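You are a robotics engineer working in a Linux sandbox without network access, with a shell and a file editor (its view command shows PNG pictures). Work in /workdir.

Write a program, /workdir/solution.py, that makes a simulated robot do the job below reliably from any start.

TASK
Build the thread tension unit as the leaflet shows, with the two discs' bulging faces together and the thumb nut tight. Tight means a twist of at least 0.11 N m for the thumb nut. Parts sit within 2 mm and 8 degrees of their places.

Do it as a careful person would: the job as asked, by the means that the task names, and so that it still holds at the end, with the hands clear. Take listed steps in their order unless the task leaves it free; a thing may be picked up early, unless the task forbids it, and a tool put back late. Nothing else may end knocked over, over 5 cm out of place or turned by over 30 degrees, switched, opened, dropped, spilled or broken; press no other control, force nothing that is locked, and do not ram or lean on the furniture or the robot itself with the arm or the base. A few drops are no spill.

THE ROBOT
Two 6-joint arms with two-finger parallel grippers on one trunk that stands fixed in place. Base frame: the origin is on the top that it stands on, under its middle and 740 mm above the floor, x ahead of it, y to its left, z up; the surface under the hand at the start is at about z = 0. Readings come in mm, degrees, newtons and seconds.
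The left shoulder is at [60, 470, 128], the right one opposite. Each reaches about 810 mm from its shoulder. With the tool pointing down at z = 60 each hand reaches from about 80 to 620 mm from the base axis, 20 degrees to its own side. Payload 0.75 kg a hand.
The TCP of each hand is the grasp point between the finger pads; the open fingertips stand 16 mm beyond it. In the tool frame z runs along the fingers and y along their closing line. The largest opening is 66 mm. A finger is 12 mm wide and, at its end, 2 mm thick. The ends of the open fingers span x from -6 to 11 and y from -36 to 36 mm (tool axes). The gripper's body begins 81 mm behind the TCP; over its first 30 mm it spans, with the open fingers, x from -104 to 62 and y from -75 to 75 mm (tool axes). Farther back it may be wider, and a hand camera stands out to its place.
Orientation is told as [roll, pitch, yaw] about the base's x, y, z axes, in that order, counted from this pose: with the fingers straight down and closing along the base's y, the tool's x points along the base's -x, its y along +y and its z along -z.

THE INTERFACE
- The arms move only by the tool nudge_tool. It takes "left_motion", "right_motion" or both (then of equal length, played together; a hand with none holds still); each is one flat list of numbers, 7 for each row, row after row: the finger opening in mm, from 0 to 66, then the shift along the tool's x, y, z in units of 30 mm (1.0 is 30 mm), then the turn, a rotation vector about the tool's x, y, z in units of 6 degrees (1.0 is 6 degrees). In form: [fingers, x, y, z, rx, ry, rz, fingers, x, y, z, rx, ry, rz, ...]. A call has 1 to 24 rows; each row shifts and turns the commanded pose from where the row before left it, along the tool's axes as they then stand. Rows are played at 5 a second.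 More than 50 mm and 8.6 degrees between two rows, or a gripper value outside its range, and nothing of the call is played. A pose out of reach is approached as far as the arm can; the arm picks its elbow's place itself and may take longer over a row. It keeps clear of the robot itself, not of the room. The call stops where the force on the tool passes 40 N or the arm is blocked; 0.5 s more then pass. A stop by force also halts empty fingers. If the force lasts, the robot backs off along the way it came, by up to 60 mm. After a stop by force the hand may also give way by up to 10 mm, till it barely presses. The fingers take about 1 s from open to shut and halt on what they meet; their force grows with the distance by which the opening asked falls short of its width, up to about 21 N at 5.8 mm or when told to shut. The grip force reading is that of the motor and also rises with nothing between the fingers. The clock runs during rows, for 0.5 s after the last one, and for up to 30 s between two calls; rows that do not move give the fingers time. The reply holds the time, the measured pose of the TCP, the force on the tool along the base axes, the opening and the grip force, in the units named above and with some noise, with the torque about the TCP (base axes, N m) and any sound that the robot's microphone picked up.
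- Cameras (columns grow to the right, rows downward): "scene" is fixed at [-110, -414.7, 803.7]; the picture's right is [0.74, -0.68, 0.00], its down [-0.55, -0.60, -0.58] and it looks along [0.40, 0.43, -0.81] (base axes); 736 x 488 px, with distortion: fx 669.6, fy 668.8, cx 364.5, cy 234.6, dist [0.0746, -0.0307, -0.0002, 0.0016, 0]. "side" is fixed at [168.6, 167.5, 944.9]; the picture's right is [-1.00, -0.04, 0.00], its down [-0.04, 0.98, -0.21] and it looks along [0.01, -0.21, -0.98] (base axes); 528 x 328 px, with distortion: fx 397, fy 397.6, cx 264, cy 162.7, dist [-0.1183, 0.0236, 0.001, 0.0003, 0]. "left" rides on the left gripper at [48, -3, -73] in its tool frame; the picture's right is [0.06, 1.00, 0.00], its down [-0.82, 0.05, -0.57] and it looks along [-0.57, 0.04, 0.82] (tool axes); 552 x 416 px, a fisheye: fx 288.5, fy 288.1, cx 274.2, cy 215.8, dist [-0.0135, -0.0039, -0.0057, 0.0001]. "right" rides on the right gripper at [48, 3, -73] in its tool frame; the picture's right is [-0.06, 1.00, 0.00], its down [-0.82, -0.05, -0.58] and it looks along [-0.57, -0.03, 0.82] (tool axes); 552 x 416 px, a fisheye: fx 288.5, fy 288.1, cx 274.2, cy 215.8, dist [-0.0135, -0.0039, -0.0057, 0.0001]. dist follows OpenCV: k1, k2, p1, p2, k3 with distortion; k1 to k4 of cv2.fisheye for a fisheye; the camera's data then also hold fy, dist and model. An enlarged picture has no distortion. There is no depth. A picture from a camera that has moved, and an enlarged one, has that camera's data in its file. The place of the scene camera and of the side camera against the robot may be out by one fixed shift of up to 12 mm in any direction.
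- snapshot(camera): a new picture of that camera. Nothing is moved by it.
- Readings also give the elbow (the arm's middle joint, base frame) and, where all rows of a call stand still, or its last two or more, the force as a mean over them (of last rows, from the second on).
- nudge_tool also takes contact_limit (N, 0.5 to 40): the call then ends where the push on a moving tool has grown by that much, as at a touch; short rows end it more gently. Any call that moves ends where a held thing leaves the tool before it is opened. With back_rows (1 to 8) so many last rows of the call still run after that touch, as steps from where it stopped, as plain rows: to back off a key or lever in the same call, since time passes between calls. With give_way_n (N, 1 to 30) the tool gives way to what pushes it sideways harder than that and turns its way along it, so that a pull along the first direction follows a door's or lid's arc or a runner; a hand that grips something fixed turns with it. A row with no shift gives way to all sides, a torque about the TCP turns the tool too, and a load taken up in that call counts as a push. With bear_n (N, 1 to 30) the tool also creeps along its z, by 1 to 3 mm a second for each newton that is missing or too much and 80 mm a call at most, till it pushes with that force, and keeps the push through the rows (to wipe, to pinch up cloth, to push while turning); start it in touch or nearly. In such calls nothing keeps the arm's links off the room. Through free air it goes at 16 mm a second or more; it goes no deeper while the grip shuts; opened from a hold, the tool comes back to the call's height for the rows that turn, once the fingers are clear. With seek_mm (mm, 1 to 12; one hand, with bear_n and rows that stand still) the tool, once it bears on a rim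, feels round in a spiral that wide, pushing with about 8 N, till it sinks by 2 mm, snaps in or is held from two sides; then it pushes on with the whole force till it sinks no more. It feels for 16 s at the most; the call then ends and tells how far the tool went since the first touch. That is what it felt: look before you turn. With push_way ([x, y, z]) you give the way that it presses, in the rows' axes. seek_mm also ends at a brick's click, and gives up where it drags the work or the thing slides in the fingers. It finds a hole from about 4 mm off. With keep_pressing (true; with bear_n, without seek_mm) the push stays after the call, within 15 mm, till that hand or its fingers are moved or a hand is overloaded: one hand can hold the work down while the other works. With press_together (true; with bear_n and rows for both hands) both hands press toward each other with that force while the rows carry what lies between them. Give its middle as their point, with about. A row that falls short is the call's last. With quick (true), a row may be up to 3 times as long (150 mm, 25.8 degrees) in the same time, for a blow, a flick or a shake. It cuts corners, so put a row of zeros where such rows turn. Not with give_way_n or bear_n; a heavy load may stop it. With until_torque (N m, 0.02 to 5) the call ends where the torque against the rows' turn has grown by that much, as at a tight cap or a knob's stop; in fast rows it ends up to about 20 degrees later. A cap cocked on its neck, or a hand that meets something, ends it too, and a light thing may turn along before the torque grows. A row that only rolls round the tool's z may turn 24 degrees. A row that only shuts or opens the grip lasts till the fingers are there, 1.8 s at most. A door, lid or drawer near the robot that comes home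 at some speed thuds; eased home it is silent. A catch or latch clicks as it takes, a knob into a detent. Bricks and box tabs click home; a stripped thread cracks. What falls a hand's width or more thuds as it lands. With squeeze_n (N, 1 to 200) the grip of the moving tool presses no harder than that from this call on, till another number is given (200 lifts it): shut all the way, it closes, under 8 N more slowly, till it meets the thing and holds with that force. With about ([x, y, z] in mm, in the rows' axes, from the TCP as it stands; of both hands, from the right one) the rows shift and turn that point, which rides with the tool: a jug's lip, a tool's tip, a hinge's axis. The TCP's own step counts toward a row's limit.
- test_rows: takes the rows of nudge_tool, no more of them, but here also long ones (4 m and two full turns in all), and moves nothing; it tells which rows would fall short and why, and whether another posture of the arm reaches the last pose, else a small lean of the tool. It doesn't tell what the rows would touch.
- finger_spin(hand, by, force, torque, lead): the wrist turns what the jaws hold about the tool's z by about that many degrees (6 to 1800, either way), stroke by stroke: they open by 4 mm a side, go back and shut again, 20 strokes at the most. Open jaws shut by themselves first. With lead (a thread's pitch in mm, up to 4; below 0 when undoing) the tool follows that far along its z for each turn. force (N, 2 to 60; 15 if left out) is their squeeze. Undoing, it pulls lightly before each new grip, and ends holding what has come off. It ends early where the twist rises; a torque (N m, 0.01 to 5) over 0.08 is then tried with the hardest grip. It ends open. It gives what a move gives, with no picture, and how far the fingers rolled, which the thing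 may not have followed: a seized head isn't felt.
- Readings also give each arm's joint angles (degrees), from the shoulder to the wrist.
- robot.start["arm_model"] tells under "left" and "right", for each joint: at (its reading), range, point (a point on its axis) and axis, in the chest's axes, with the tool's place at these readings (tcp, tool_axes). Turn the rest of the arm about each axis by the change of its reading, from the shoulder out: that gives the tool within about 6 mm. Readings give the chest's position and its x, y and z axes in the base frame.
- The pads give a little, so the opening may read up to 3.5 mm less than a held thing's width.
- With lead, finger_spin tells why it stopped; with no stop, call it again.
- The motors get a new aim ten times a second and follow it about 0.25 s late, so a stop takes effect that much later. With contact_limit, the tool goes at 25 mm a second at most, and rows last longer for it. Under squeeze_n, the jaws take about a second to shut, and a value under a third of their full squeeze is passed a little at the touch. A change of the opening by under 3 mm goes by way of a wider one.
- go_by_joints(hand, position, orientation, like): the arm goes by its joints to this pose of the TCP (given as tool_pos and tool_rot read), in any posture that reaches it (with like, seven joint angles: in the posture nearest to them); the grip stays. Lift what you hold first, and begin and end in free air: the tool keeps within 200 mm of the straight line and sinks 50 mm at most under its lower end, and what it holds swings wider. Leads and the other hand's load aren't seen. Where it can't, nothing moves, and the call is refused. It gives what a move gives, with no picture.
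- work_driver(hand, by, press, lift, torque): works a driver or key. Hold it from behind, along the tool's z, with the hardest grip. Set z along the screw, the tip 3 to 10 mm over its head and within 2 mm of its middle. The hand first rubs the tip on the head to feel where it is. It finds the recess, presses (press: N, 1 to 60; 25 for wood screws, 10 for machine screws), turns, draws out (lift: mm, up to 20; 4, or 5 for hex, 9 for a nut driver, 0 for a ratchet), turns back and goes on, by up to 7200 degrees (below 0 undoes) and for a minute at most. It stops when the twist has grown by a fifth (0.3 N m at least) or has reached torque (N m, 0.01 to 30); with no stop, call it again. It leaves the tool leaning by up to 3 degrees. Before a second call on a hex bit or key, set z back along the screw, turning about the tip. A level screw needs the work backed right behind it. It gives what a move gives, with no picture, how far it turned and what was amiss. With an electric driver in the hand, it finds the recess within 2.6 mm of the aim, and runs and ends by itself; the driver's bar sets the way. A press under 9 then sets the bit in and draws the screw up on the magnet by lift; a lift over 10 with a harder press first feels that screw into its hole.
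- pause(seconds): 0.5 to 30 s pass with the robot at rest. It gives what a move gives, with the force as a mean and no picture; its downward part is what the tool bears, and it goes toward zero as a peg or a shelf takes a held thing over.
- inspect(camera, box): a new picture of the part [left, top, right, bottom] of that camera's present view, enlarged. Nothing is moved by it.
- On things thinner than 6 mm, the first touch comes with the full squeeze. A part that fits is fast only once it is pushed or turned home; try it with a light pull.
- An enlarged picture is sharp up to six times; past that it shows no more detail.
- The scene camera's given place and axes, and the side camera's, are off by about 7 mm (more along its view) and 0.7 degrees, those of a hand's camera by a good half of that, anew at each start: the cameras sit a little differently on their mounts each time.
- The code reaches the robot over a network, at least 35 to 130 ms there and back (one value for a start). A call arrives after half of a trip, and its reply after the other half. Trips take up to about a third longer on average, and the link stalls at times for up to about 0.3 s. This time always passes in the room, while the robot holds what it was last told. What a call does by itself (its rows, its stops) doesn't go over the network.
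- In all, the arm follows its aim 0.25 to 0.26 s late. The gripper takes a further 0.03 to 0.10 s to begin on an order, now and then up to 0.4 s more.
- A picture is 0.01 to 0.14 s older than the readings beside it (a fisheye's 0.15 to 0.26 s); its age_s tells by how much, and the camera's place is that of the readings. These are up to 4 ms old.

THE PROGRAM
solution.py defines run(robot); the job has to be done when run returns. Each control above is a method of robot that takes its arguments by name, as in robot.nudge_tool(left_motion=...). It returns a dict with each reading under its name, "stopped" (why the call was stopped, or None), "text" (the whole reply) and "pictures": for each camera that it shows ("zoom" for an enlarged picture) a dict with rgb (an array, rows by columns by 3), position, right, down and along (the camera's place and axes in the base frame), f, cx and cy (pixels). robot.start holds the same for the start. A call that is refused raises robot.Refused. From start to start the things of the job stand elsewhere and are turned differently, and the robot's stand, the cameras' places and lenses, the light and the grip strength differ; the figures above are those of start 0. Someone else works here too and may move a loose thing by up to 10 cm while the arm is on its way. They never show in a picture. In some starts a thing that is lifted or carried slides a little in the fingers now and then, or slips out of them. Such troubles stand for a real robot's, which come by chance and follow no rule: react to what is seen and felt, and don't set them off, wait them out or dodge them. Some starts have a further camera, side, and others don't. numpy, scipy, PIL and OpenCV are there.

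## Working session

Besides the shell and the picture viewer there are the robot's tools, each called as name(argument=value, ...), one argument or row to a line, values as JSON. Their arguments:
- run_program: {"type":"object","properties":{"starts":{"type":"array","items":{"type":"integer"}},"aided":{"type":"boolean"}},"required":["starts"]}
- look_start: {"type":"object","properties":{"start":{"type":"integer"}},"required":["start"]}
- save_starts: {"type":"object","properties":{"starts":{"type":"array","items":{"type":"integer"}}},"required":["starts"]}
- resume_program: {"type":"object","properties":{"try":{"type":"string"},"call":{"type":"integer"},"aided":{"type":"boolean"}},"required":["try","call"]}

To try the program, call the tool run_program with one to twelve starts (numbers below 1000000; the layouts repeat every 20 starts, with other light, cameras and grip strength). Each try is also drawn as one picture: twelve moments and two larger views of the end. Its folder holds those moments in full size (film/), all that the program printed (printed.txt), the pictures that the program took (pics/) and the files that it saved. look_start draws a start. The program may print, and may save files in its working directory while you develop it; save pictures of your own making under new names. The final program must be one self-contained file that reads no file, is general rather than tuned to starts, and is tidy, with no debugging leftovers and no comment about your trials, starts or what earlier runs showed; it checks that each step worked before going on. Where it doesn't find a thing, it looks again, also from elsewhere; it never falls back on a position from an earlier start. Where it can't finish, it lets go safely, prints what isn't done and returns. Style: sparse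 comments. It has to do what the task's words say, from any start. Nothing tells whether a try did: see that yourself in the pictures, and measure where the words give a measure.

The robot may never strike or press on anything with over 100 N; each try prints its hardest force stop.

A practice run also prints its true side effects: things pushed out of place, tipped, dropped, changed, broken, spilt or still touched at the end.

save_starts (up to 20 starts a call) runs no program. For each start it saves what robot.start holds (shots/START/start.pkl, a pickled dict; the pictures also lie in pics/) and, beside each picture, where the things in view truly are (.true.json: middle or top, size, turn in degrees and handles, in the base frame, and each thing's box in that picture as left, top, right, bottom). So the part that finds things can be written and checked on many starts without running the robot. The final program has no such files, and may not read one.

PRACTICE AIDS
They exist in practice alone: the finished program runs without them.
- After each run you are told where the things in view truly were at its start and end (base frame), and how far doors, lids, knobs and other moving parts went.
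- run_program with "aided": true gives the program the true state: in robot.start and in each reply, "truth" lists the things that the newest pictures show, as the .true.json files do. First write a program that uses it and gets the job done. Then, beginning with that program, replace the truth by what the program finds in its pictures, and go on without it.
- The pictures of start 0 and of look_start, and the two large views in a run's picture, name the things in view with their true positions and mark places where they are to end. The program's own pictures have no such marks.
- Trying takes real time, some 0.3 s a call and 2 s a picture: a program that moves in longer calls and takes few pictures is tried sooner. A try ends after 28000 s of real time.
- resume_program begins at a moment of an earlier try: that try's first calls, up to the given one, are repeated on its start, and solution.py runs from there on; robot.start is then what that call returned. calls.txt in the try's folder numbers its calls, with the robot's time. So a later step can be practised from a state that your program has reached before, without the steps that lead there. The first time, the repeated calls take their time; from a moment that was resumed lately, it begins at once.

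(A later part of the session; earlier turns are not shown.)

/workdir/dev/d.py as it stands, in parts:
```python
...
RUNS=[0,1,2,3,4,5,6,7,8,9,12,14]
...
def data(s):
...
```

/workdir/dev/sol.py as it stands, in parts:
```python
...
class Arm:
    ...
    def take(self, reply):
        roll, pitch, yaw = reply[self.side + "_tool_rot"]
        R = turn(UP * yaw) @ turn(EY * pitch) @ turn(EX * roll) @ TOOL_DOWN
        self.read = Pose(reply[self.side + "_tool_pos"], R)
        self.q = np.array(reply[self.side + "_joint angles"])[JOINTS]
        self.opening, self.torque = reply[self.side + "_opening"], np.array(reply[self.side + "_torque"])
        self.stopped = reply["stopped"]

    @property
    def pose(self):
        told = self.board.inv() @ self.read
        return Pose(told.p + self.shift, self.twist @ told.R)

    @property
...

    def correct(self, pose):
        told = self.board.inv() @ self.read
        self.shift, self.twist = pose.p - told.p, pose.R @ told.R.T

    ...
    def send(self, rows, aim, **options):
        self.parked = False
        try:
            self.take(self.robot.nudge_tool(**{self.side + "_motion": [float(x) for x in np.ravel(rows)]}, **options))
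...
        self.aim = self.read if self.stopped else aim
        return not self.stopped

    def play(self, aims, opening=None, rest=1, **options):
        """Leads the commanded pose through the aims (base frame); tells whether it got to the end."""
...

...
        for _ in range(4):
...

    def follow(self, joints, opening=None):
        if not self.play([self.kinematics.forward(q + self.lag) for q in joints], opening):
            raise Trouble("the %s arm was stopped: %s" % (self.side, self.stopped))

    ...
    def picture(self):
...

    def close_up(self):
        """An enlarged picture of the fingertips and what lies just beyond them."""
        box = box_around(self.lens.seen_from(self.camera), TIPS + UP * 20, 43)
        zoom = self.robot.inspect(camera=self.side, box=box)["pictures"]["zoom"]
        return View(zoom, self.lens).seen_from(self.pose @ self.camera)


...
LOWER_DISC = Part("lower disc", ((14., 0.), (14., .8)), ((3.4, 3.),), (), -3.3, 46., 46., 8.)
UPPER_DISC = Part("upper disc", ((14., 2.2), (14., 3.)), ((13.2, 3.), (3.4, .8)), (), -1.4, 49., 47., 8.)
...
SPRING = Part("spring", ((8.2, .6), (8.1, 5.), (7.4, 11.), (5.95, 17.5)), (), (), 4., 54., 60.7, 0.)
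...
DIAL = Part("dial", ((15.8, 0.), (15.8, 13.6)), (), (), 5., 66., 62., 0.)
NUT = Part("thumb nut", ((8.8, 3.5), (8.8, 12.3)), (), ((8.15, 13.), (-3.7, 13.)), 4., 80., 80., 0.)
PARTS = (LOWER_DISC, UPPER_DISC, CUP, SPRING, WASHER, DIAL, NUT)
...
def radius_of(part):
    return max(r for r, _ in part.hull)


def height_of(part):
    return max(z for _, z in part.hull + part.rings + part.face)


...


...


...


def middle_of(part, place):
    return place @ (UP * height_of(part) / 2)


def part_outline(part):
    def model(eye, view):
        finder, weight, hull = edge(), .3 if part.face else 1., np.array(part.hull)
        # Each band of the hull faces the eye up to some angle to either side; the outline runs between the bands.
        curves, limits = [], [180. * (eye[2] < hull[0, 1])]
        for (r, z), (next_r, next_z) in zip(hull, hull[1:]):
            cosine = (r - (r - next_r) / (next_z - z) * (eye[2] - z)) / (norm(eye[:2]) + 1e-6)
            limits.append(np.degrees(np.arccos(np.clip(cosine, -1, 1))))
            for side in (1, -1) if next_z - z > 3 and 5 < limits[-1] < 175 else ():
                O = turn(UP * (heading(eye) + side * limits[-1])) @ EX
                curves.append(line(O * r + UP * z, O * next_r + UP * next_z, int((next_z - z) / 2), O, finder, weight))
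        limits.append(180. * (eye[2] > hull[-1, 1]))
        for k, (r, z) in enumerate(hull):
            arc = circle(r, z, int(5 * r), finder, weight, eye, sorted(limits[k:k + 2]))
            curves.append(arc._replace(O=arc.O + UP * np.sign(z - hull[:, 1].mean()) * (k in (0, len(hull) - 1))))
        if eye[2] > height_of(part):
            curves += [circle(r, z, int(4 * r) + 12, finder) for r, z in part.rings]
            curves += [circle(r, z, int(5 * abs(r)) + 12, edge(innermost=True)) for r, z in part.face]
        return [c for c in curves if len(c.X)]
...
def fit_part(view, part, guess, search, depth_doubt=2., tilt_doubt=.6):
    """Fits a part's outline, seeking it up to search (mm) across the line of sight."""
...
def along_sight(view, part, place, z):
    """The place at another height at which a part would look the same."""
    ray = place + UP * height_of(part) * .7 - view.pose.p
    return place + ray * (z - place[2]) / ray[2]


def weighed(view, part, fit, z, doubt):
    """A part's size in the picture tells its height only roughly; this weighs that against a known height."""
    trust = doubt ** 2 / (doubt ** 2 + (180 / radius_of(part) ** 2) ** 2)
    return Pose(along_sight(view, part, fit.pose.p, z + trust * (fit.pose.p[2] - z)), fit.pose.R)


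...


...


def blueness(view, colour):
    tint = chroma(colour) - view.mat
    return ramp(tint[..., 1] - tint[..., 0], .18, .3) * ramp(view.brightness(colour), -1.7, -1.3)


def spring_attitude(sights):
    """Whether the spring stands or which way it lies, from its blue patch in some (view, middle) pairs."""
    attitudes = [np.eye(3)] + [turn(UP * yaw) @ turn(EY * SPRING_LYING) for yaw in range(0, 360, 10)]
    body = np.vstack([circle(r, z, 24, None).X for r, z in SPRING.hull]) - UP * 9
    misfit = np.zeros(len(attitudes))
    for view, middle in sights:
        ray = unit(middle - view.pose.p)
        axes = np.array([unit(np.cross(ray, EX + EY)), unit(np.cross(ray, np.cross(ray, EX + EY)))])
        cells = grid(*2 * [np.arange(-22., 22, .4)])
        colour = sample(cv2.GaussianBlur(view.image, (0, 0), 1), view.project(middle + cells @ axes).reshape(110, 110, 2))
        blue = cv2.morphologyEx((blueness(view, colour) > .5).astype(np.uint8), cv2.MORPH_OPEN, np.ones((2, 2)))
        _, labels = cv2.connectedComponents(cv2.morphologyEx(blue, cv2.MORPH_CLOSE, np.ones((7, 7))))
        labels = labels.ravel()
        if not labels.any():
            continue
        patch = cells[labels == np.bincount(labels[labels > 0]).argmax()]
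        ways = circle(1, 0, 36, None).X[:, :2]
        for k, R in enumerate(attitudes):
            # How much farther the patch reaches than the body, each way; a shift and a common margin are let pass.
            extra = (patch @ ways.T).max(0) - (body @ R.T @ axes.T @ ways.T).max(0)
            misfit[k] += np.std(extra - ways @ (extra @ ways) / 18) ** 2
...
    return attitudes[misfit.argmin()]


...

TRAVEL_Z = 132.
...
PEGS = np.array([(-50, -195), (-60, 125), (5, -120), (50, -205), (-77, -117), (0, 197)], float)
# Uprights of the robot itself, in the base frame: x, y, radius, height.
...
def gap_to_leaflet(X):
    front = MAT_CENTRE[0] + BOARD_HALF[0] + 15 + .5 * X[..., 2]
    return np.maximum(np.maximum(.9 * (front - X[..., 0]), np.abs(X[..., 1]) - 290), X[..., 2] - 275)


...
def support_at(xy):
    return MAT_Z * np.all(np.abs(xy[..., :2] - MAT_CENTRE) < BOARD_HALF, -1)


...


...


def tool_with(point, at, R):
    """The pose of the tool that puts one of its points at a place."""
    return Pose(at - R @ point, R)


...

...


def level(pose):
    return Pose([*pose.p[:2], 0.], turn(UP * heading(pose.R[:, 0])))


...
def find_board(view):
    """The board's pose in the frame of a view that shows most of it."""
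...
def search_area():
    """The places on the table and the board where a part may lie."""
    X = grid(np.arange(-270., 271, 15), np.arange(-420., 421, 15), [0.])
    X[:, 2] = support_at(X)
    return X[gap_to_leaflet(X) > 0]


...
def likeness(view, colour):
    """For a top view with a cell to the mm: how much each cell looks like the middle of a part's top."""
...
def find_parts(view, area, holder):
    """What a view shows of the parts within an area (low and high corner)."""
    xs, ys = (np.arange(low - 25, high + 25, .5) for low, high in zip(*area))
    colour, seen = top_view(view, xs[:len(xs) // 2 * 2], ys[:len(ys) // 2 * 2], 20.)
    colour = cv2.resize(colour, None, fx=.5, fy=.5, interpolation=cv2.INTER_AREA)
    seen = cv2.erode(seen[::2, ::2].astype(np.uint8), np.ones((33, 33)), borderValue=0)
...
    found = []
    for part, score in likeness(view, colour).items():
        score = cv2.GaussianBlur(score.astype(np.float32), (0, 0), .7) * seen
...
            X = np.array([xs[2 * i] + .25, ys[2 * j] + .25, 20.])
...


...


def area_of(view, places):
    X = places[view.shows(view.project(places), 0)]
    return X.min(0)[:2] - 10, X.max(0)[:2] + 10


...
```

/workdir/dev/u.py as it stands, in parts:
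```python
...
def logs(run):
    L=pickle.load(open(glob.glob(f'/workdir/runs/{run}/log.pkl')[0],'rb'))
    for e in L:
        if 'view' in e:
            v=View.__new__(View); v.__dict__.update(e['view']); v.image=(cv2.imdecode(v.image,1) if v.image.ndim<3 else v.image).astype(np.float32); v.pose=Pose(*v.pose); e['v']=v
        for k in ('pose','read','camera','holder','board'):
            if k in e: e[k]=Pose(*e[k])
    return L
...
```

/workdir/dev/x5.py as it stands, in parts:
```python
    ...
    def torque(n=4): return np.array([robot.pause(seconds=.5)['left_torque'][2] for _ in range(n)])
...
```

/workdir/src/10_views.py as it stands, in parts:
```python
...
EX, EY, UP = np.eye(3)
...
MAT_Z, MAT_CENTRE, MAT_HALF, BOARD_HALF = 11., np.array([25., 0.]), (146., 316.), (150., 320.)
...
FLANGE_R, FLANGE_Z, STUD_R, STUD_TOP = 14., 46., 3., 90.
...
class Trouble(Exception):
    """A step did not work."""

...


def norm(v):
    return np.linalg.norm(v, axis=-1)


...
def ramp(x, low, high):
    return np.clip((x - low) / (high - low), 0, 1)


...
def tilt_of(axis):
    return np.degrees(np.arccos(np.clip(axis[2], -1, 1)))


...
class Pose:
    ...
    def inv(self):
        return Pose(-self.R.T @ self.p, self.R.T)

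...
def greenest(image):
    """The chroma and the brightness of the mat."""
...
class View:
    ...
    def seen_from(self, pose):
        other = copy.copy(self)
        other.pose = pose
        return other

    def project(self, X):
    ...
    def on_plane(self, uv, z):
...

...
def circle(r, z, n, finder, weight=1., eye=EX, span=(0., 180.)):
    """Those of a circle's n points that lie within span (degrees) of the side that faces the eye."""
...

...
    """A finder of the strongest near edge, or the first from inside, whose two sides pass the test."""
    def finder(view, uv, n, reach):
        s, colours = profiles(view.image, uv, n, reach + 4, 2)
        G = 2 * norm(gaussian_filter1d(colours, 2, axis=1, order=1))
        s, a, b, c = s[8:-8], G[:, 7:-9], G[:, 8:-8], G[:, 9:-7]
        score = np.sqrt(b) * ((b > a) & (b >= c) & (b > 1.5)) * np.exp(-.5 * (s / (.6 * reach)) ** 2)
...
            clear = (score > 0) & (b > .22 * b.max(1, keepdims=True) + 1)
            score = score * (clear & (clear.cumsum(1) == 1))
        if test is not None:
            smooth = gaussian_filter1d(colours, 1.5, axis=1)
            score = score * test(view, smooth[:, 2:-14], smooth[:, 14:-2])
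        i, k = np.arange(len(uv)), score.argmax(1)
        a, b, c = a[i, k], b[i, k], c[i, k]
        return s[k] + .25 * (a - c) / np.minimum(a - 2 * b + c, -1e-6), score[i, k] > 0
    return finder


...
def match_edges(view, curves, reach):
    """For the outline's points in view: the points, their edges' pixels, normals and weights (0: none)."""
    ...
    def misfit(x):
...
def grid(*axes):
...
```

```bash
cd /workdir && python3 - <<'E'
s=open('src/10_views.py').read()
s=s.replace("def norm(v):",'''def first(items):
    return items[0]


def norm(v):''')
s=s.replace("def edge(test=None, first=False):","def edge(test=None, innermost=False):").replace("        if first:","        if innermost:")
open('src/10_views.py','w').write(s)

s=open('src/20_arm.py').read()
s=s.replace('''        self.take(self.robot.nudge_tool(**{self.side + "_motion": [float(x) for x in np.ravel(rows)]}, **options))
''','''        try:
            self.take(self.robot.nudge_tool(**{self.side + "_motion": [float(x) for x in np.ravel(rows)]}, **options))
        except self.robot.Refused as refusal:
            raise Trouble("a move was refused (%s)" % refusal)
''')
s=s.replace('''    def correct(self, pose):''','''    @property
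    def wrist(self):
        """How far the wrist stands turned from its middle, anticlockwise from above."""
        return -np.sign(self.kinematics.axes[0, 2]) * self.q[5]

    def correct(self, pose):''')
s=s.replace('''    def follow(self, joints, opening=None):''','''    def mean_twist(self):
        """The wrist's torque about the upright, from several readings at rest."""
        readings = []
        for _ in range(4):
            self.play([], rest=2)
            readings.append(self.torque[2])
        return np.mean(readings)

    def follow(self, joints, opening=None):''')
s=s.replace('''        return View(self.robot.snapshot(camera=self.side)["pictures"][self.side]).seen_from(self.pose @ self.camera)
''','''        self.lens = View(self.robot.snapshot(camera=self.side)["pictures"][self.side])
        return self.lens.seen_from(self.pose @ self.camera)
''').replace("        return View(zoom).seen_from","        return View(zoom, self.lens).seen_from")
open('src/20_arm.py','w').write(s)

s=open('src/30_parts.py').read()
s=s.replace("edge(first=True)","edge(innermost=True)")
s=s.replace('''def middle_of(''','''def opening_for(part):
    return 2 * radius_of(part) + 22


def kind_of(part):
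    return LOWER_DISC if part is UPPER_DISC else part


def lies(place):
    return tilt_of(place.R[:, 2]) > 45


def middle_of(''')
s=s.replace('''    return attitudes[misfit.argmin()], misfit
''','''    # Seen end on, a lying spring looks much like a standing one, so the commoner case gets the benefit.
    misfit[0] -= .12 * len(sights)
    return attitudes[misfit.argmin()]
''')
s=s.replace('''def blueness(''','''def disc_side(view, guess):
    """Which way a disc bulges: its hole lies above or below its rim."""
    return max((LOWER_DISC, UPPER_DISC), key=lambda disc: hole_share(view, disc, guess))


def hole_share(view, disc, guess):
    local = view.seen_from(fit_part(view, disc, guess, 6, 3.).pose.inv() @ view.pose)
    X, edges, normals, weights = match_edges(local, [circle(*disc.rings[-1], 60, edge(), 1., local.pose.p, (0, 80))], 5)
    return np.sum(weights * np.exp(-((local.project(X) - edges) * normals).sum(1) ** 2 / 2)) / max(len(X), 1)


def blueness(''')
open('src/30_parts.py','w').write(s)

s=open('src/40_room.py').read()
s=s.replace("TRAVEL_Z = 132.\n","TRAVEL_Z = 132.\nBODY_POINTS, BEST_RATE = 162, 61.\n")
s=s.replace('''def tool_with(''','''def rests_for(view, part, place):
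    """The places along the line of sight at which a part would have something under it, the likeliest first."""
    on_peg, on_mat, on_table = (along_sight(view, part, place, z) for z in (MAT_Z + part.peg, MAT_Z, 0.))
    rests = [on_peg] * bool(part.peg and min(norm(on_peg[:2] - PEGS)) < 10)
    rests += [on_mat] * bool(np.all(np.abs(on_mat[:2] - MAT_CENTRE) < np.add(BOARD_HALF, 4)))
    return rests + [on_table] * bool(not rests or support_at(on_table) == 0)


def at_rest(view, part, fit):
    lift = UP * 9 * lies(fit.pose)
    rest = min(rests_for(view, part, fit.pose.p - lift), key=lambda p: abs(p[2] + lift[2] - fit.pose.p[2])) + lift
    return Pose(weighed(view, part, fit, rest[2], 2.).p, fit.pose.R if lies(fit.pose) else np.eye(3))


def tool_with(''')
open('src/40_room.py','w').write(s)

s=open('src/50_search.py').read()
s=s.replace('''def level(pose):''','''Sighting = namedtuple("Sighting", "score part place view")
LOOKOUTS = [np.array([x, y, 150.]) for x, y in ((-30, 110), (-30, 280), (-150, 240), (90, 200), (-130, 80),
                                                (-30, -110), (-30, -280), (-150, -240), (90, -200), (-130, -80))]


def level(pose):''',1)
s=s.replace('''Sighting = namedtuple("Sighting", "score part place")


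''','')
a=s.index("    found = []\n    for part, score in likeness"); b=s.index("def area_of")
s=s[:a]+'''    stud = view.on_plane(view.project(holder @ grid([0.], [0.], np.arange(FLANGE_Z, STUD_TOP, 4))), 20.)
    found = []
    for part, score in likeness(view, colour).items():
        score = cv2.GaussianBlur(score.astype(np.float32), (0, 0), .7) * seen
        for i, j in np.argwhere((score > .25) & (score == cv2.dilate(score, np.ones((21, 21))))):
            X = np.array([xs[2 * i] + .25, ys[2 * j] + .25, 20.])
            place = rests_for(view, part, X - UP * height_of(part) * (1 if part in (DIAL, NUT) else .5))[0]
            if norm(stud - X).min() > 17 and gap_to_leaflet(place) > 0:
                outline = 1. if part is SPRING else ramp(fit_part(view, part, Pose(place), 3, 1.).share, .25, .6)
                found.append(Sighting(score[i, j] * outline, part, place, view))
    return [sighting for sighting in found if sighting.score > .25]


def allot(parts, sightings, refuted):
    """Gives each part its best sighting, the surest first."""
    options, chosen = [], {}
    for part in parts:
        for s in sightings:
            if s.part is kind_of(part) and not any(p is part and norm(place - s.place) < 10 for p, place in refuted):
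                side = hole_share(s.view, part, Pose(s.place)) if s.part is LOWER_DISC else 0.
                options.append((s.score + .3 * side, part, s))
    for _, part, s in sorted(options, key=first, reverse=True):
        if s.score > .4 and part not in chosen and all(norm((s.place - o.place)[:2]) > 14 for o in chosen.values()):
            chosen[part] = s
    return chosen


'''+s[b:]
open('src/50_search.py','w').write(s)
E
cat > dev/t16.py <<'E'
from d import *
import sol
for run in ('018_start1','018_start3','018_start5'):
    o=[]
    for e in logs(run):
        v=e['v']
        if e['kind']=='wide': W=greenest(v.image)
        if e['kind']=='near' and e['step']=='pick':
            v.mat,v.level=W; f=e['fits'][0]; p=[p for p in PARTS if p.name==f['name']][0]; c=f['pose'][0]
            F=find_parts(v,(c[:2]-22,c[:2]+22),Pose()); o.append(p.name[:7]+':'+','.join('%s%.2f'%('' if s.part is kind_of(p) else 'X',s.score) for s in F))
            if 'disc' in p.name: o.append('(%.2f %.2f)'%tuple(hole_share(v,d,Pose(c)) for d in (LOWER_DISC,UPPER_DISC)))
    print(*o)
for s in RUNS:
    E,T,L=data(s); A=search_area(); found=[]
    for e in L[:-1]:
        if e.get('cam')!='scene': continue
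        v=e['v']
        if e['kind']=='whole':
            v.mat,v.level=greenest(v.image); r=v.seen_from(Pose(*pickle.load(open(f'../runs/019_start{s}/log.pkl','rb'))[0]['read'])); f=find_board(r); W=v.seen_from(f.pose.inv()@r.pose); continue
        v=v.seen_from(W.pose); v.mat,v.level=W.mat,W.level
        found+=find_parts(v,area_of(v,A),Pose())
    C=allot(PARTS,found,[])
    print(s,'sd',f.sd[:2],f.count,' '.join('%.2f/%.0f'%(C[p].score,norm(C[p].place-T[p])) if p in C else '--' for p in PARTS),'false',['%s%.2f'%(g.part.name[:6],g.score) for g in found if min(norm(g.place-T[p]) for p in PARTS if kind_of(p) is g.part)>16][:4])
E
python3 dev/build.py; cd dev; time python3 t16.py
```

```text
lower d:0.96 (0.90 0.47) upper d:0.99 (0.26 0.88) spring :0.98 spring:0.83 stop wa:0.88 dial:0.64 thumb n:0.98 thumb n:0.81
lower d:0.99 (0.99 0.11) upper d:1.00 (0.25 0.89) spring :0.98 spring:0.82 stop wa:0.93 dial:0.80 thumb n:0.96
lower d:0.98 (0.98 0.15) upper d:0.79 (0.23 0.93) spring :0.98 spring:0.86 stop wa:0.93 dial:0.70 thumb n:0.97
0 sd [0.58 0.45] 283 0.92/0 0.86/1 0.96/1 0.84/4 0.93/1 0.99/1 0.98/0 false ['lower 0.37', 'lower 0.33', 'lower 0.36', 'lower 0.30']
1 sd [0.9  0.67] 273 0.98/1 0.88/3 0.96/1 0.88/3 0.91/1 0.97/2 1.00/1 false ['lower 0.28', 'lower 0.31', 'lower 0.32', 'lower 0.34']
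2 sd [1.12 0.37] 230 0.91/1 0.86/3 0.95/1 0.82/7 0.89/2 0.99/2 0.99/1 false ['spring0.26', 'spring0.29', 'spring0.26', 'spring0.25']
3 sd [1.03 0.31] 251 0.98/1 0.93/3 0.96/2 0.75/5 0.89/2 0.98/2 0.99/1 false ['lower 0.36', 'lower 0.29', 'lower 0.35', 'lower 0.33']
4 sd [0.58 0.38] 244 0.96/0 0.97/1 0.98/0 0.91/3 0.90/1 0.98/1 0.99/1 false ['lower 0.39', 'lower 0.29', 'lower 0.43', 'lower 0.26']
5 sd [1.13 0.75] 249 0.95/1 0.84/4 0.96/1 0.80/11 0.86/1 0.99/2 0.97/1 false ['lower 0.37', 'lower 0.26', 'lower 0.28']
6 sd [0.63 0.29] 283 0.99/1 0.93/1 0.97/1 0.88/5 0.92/1 0.98/2 0.99/1 false ['lower 0.35', 'lower 0.27', 'lower 0.31', 'lower 0.26']
7 sd [0.22 2.36] 201 0.97/1 0.99/2 0.78/4 0.61/2 0.87/1 0.87/1 0.99/1 false ['thumb 0.48', 'thumb 0.44', 'thumb 0.41', 'lower 0.35']
8 sd [1.16 0.85] 237 0.95/1 0.88/3 0.96/1 0.86/6 0.88/1 0.99/1 0.92/2 false ['spring0.27', 'spring0.30', 'spring0.27', 'spring0.25']
9 sd [1.76 2.34] 196 0.94/1 0.64/5 0.94/1 0.60/3 0.86/3 0.98/2 0.99/2 false ['lower 0.35', 'lower 0.32', 'lower 0.28', 'lower 0.31']
12 sd [0.86 0.75] 267 0.99/1 0.93/1 0.97/1 0.78/4 0.92/1 0.98/2 0.99/1 false ['spring0.33', 'spring0.31', 'spring0.29', 'spring0.29']
14 sd [0.7  0.31] 249 0.98/0 1.00/1 0.97/0 0.94/3 0.88/1 0.98/1 0.99/0 false ['lower 0.29', 'lower 0.30', 'lower 0.25', 'lower 0.31']
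real	1m16.617s
user	1m14.804s
sys	0m2.027s
```

```bash
cd /workdir && wc -l src/*.py dev/xj.py && cat dev/xj.py
```

```text
  376 src/10_views.py
  206 src/20_arm.py
  134 src/30_parts.py
   73 src/40_room.py
  157 src/50_search.py
  163 src/60_job.py
  321 src/70_build.py
   55 dev/xj.py
 1485 total
import pickle, time, builtins
np.set_printoptions(precision=2, suppress=True, linewidth=200)
LOG=[]; CTX={'part':'','step':''}
NAMES={LOWER_DISC:'tension disc',UPPER_DISC:'tension disc',CUP:'spring cup',SPRING:'beehive spring',WASHER:'stop washer',DIAL:'numbered dial',NUT:'thumb nut'}
def pk(P): return (P.p.copy(),P.R.copy())
def keep(v,**kw):
    w=copy.copy(v); w.image=cv2.imencode('.png',v.image.astype(np.uint8))[1]; w.pose=pk(v.pose); v.index=len(LOG)
    LOG.append(dict(view=w.__dict__,**CTX,**kw)); return v
class Spy:
    def __init__(s,robot): s.robot=robot; s.start=robot.start; s.Refused=robot.Refused; s.t=0; s.truth=robot.start.get('truth'); s.n=0
    def __getattr__(s,name):
        def call(**kw):
            r=getattr(s.robot,name)(**kw); s.n+=1; s.t=r.get('t',s.t); s.last=r
            if r.get('truth'): s.truth=r['truth']
            if r.get('stopped'): print('    STOP',name,r['stopped'][:110])
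            for k in r:
                if 'sound' in k: print('    SOUND',r[k])
            return r
        return call
def wrap(cls,name,after=None,step=False):
    f=getattr(cls,name)
    def g(*a,**k):
        old=CTX['step']
        if step: CTX['step']=name
        try: r=f(*a,**k)
        finally: CTX['step']=old
        if after: after(r,*a,**k)
        return r
    setattr(cls,name,g)
def armpic(kind): return lambda v,A: keep(v,kind=kind,side=A.side,pose=pk(A.pose),read=pk(A.read),camera=pk(A.camera),op=A.opening,truth=A.robot.truth,holder=pk(JOB.holder),board=pk(A.board),t=A.robot.t)
wrap(Arm,'picture',armpic('wide')); wrap(Arm,'close_up',armpic('near'))
wrap(Arm,'land',lambda r,A,*a,**k: print('    land',r))
wrap(Arm,'dip',lambda r,A,d: print('    dip %.1f tips'%d,A.pose@TIPS-JOB.holder.p))
wrap(Arm,'slide',lambda r,A,p,**k: print('    slide miss',A.pose.p-p.p,'op',A.opening))
wrap(Job,'sight',lambda f,J,A,*a: print('    sight %.2f n%d'%(f.share,f.count),'shift',A.shift,turn_of(A.twist),'sd',f.sd))
wrap(Job,'sight_holder',lambda ok,J,A,*a: print('    holder',ok,J.holder.p[:2],'%.1f'%heading(J.holder.R[:,0]),'z %.2f'%A.shift[2],turn_of(A.twist)))
wrap(Job,'plan',lambda r,J,part,tips,op: CTX['step']!='set_down' and print('   plan',r[0].side,'roll %.0f lean %.0f'%(wrapped(heading(-r[1][:,0])-r[0].bearing(tips)),lean_of(Pose(R=r[1]))),r[2],'room %.0f'%J.clearance(tool_with(TIPS,tips,r[1]),op,part)))
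for n in ('calibrate','pick','align','thread','set_down','is_seated','screw_down','tighten','recover'): wrap(Job,n,step=True)
_fp=fit_part
def fit_part(view,part,guess,search,*a,**k):
    f=_fp(view,part,guess,search,*a,**k); print('    fit#%d %s %.2f'%(view.index,CTX['step'],f.share),'at',f.pose.p-JOB.holder.p,'d',f.pose.p-guess.p,'tilt %.1f'%tilt_of(f.pose.R[:,2]))
    LOG[view.index].setdefault('fits',[]).append(dict(name=part.name,guess=pk(guess),search=search,pose=pk(f.pose),share=f.share)); return f
_ff=find_fingertips
def find_fingertips(v,op):
    f=_ff(v,op); print('    tips',f.pose.p,'%.2f'%f.share); return f
_m=Job.mount
def mount(J,part):
    CTX['part']=part.name; print(part.name,'t',J.robot.t,'call',J.robot.n,'at',J.places.get(part,Pose()).p); return _m(J,part)
Job.mount=mount
def run(robot):
    global JOB
    t0=time.time(); JOB=Job(Spy(robot))
    try: JOB.build()
    finally:
        pickle.dump(LOG,open('log.pkl','wb')); print('done',len(JOB.done),'pics',len(LOG),'real %.0f'%(time.time()-t0))
```

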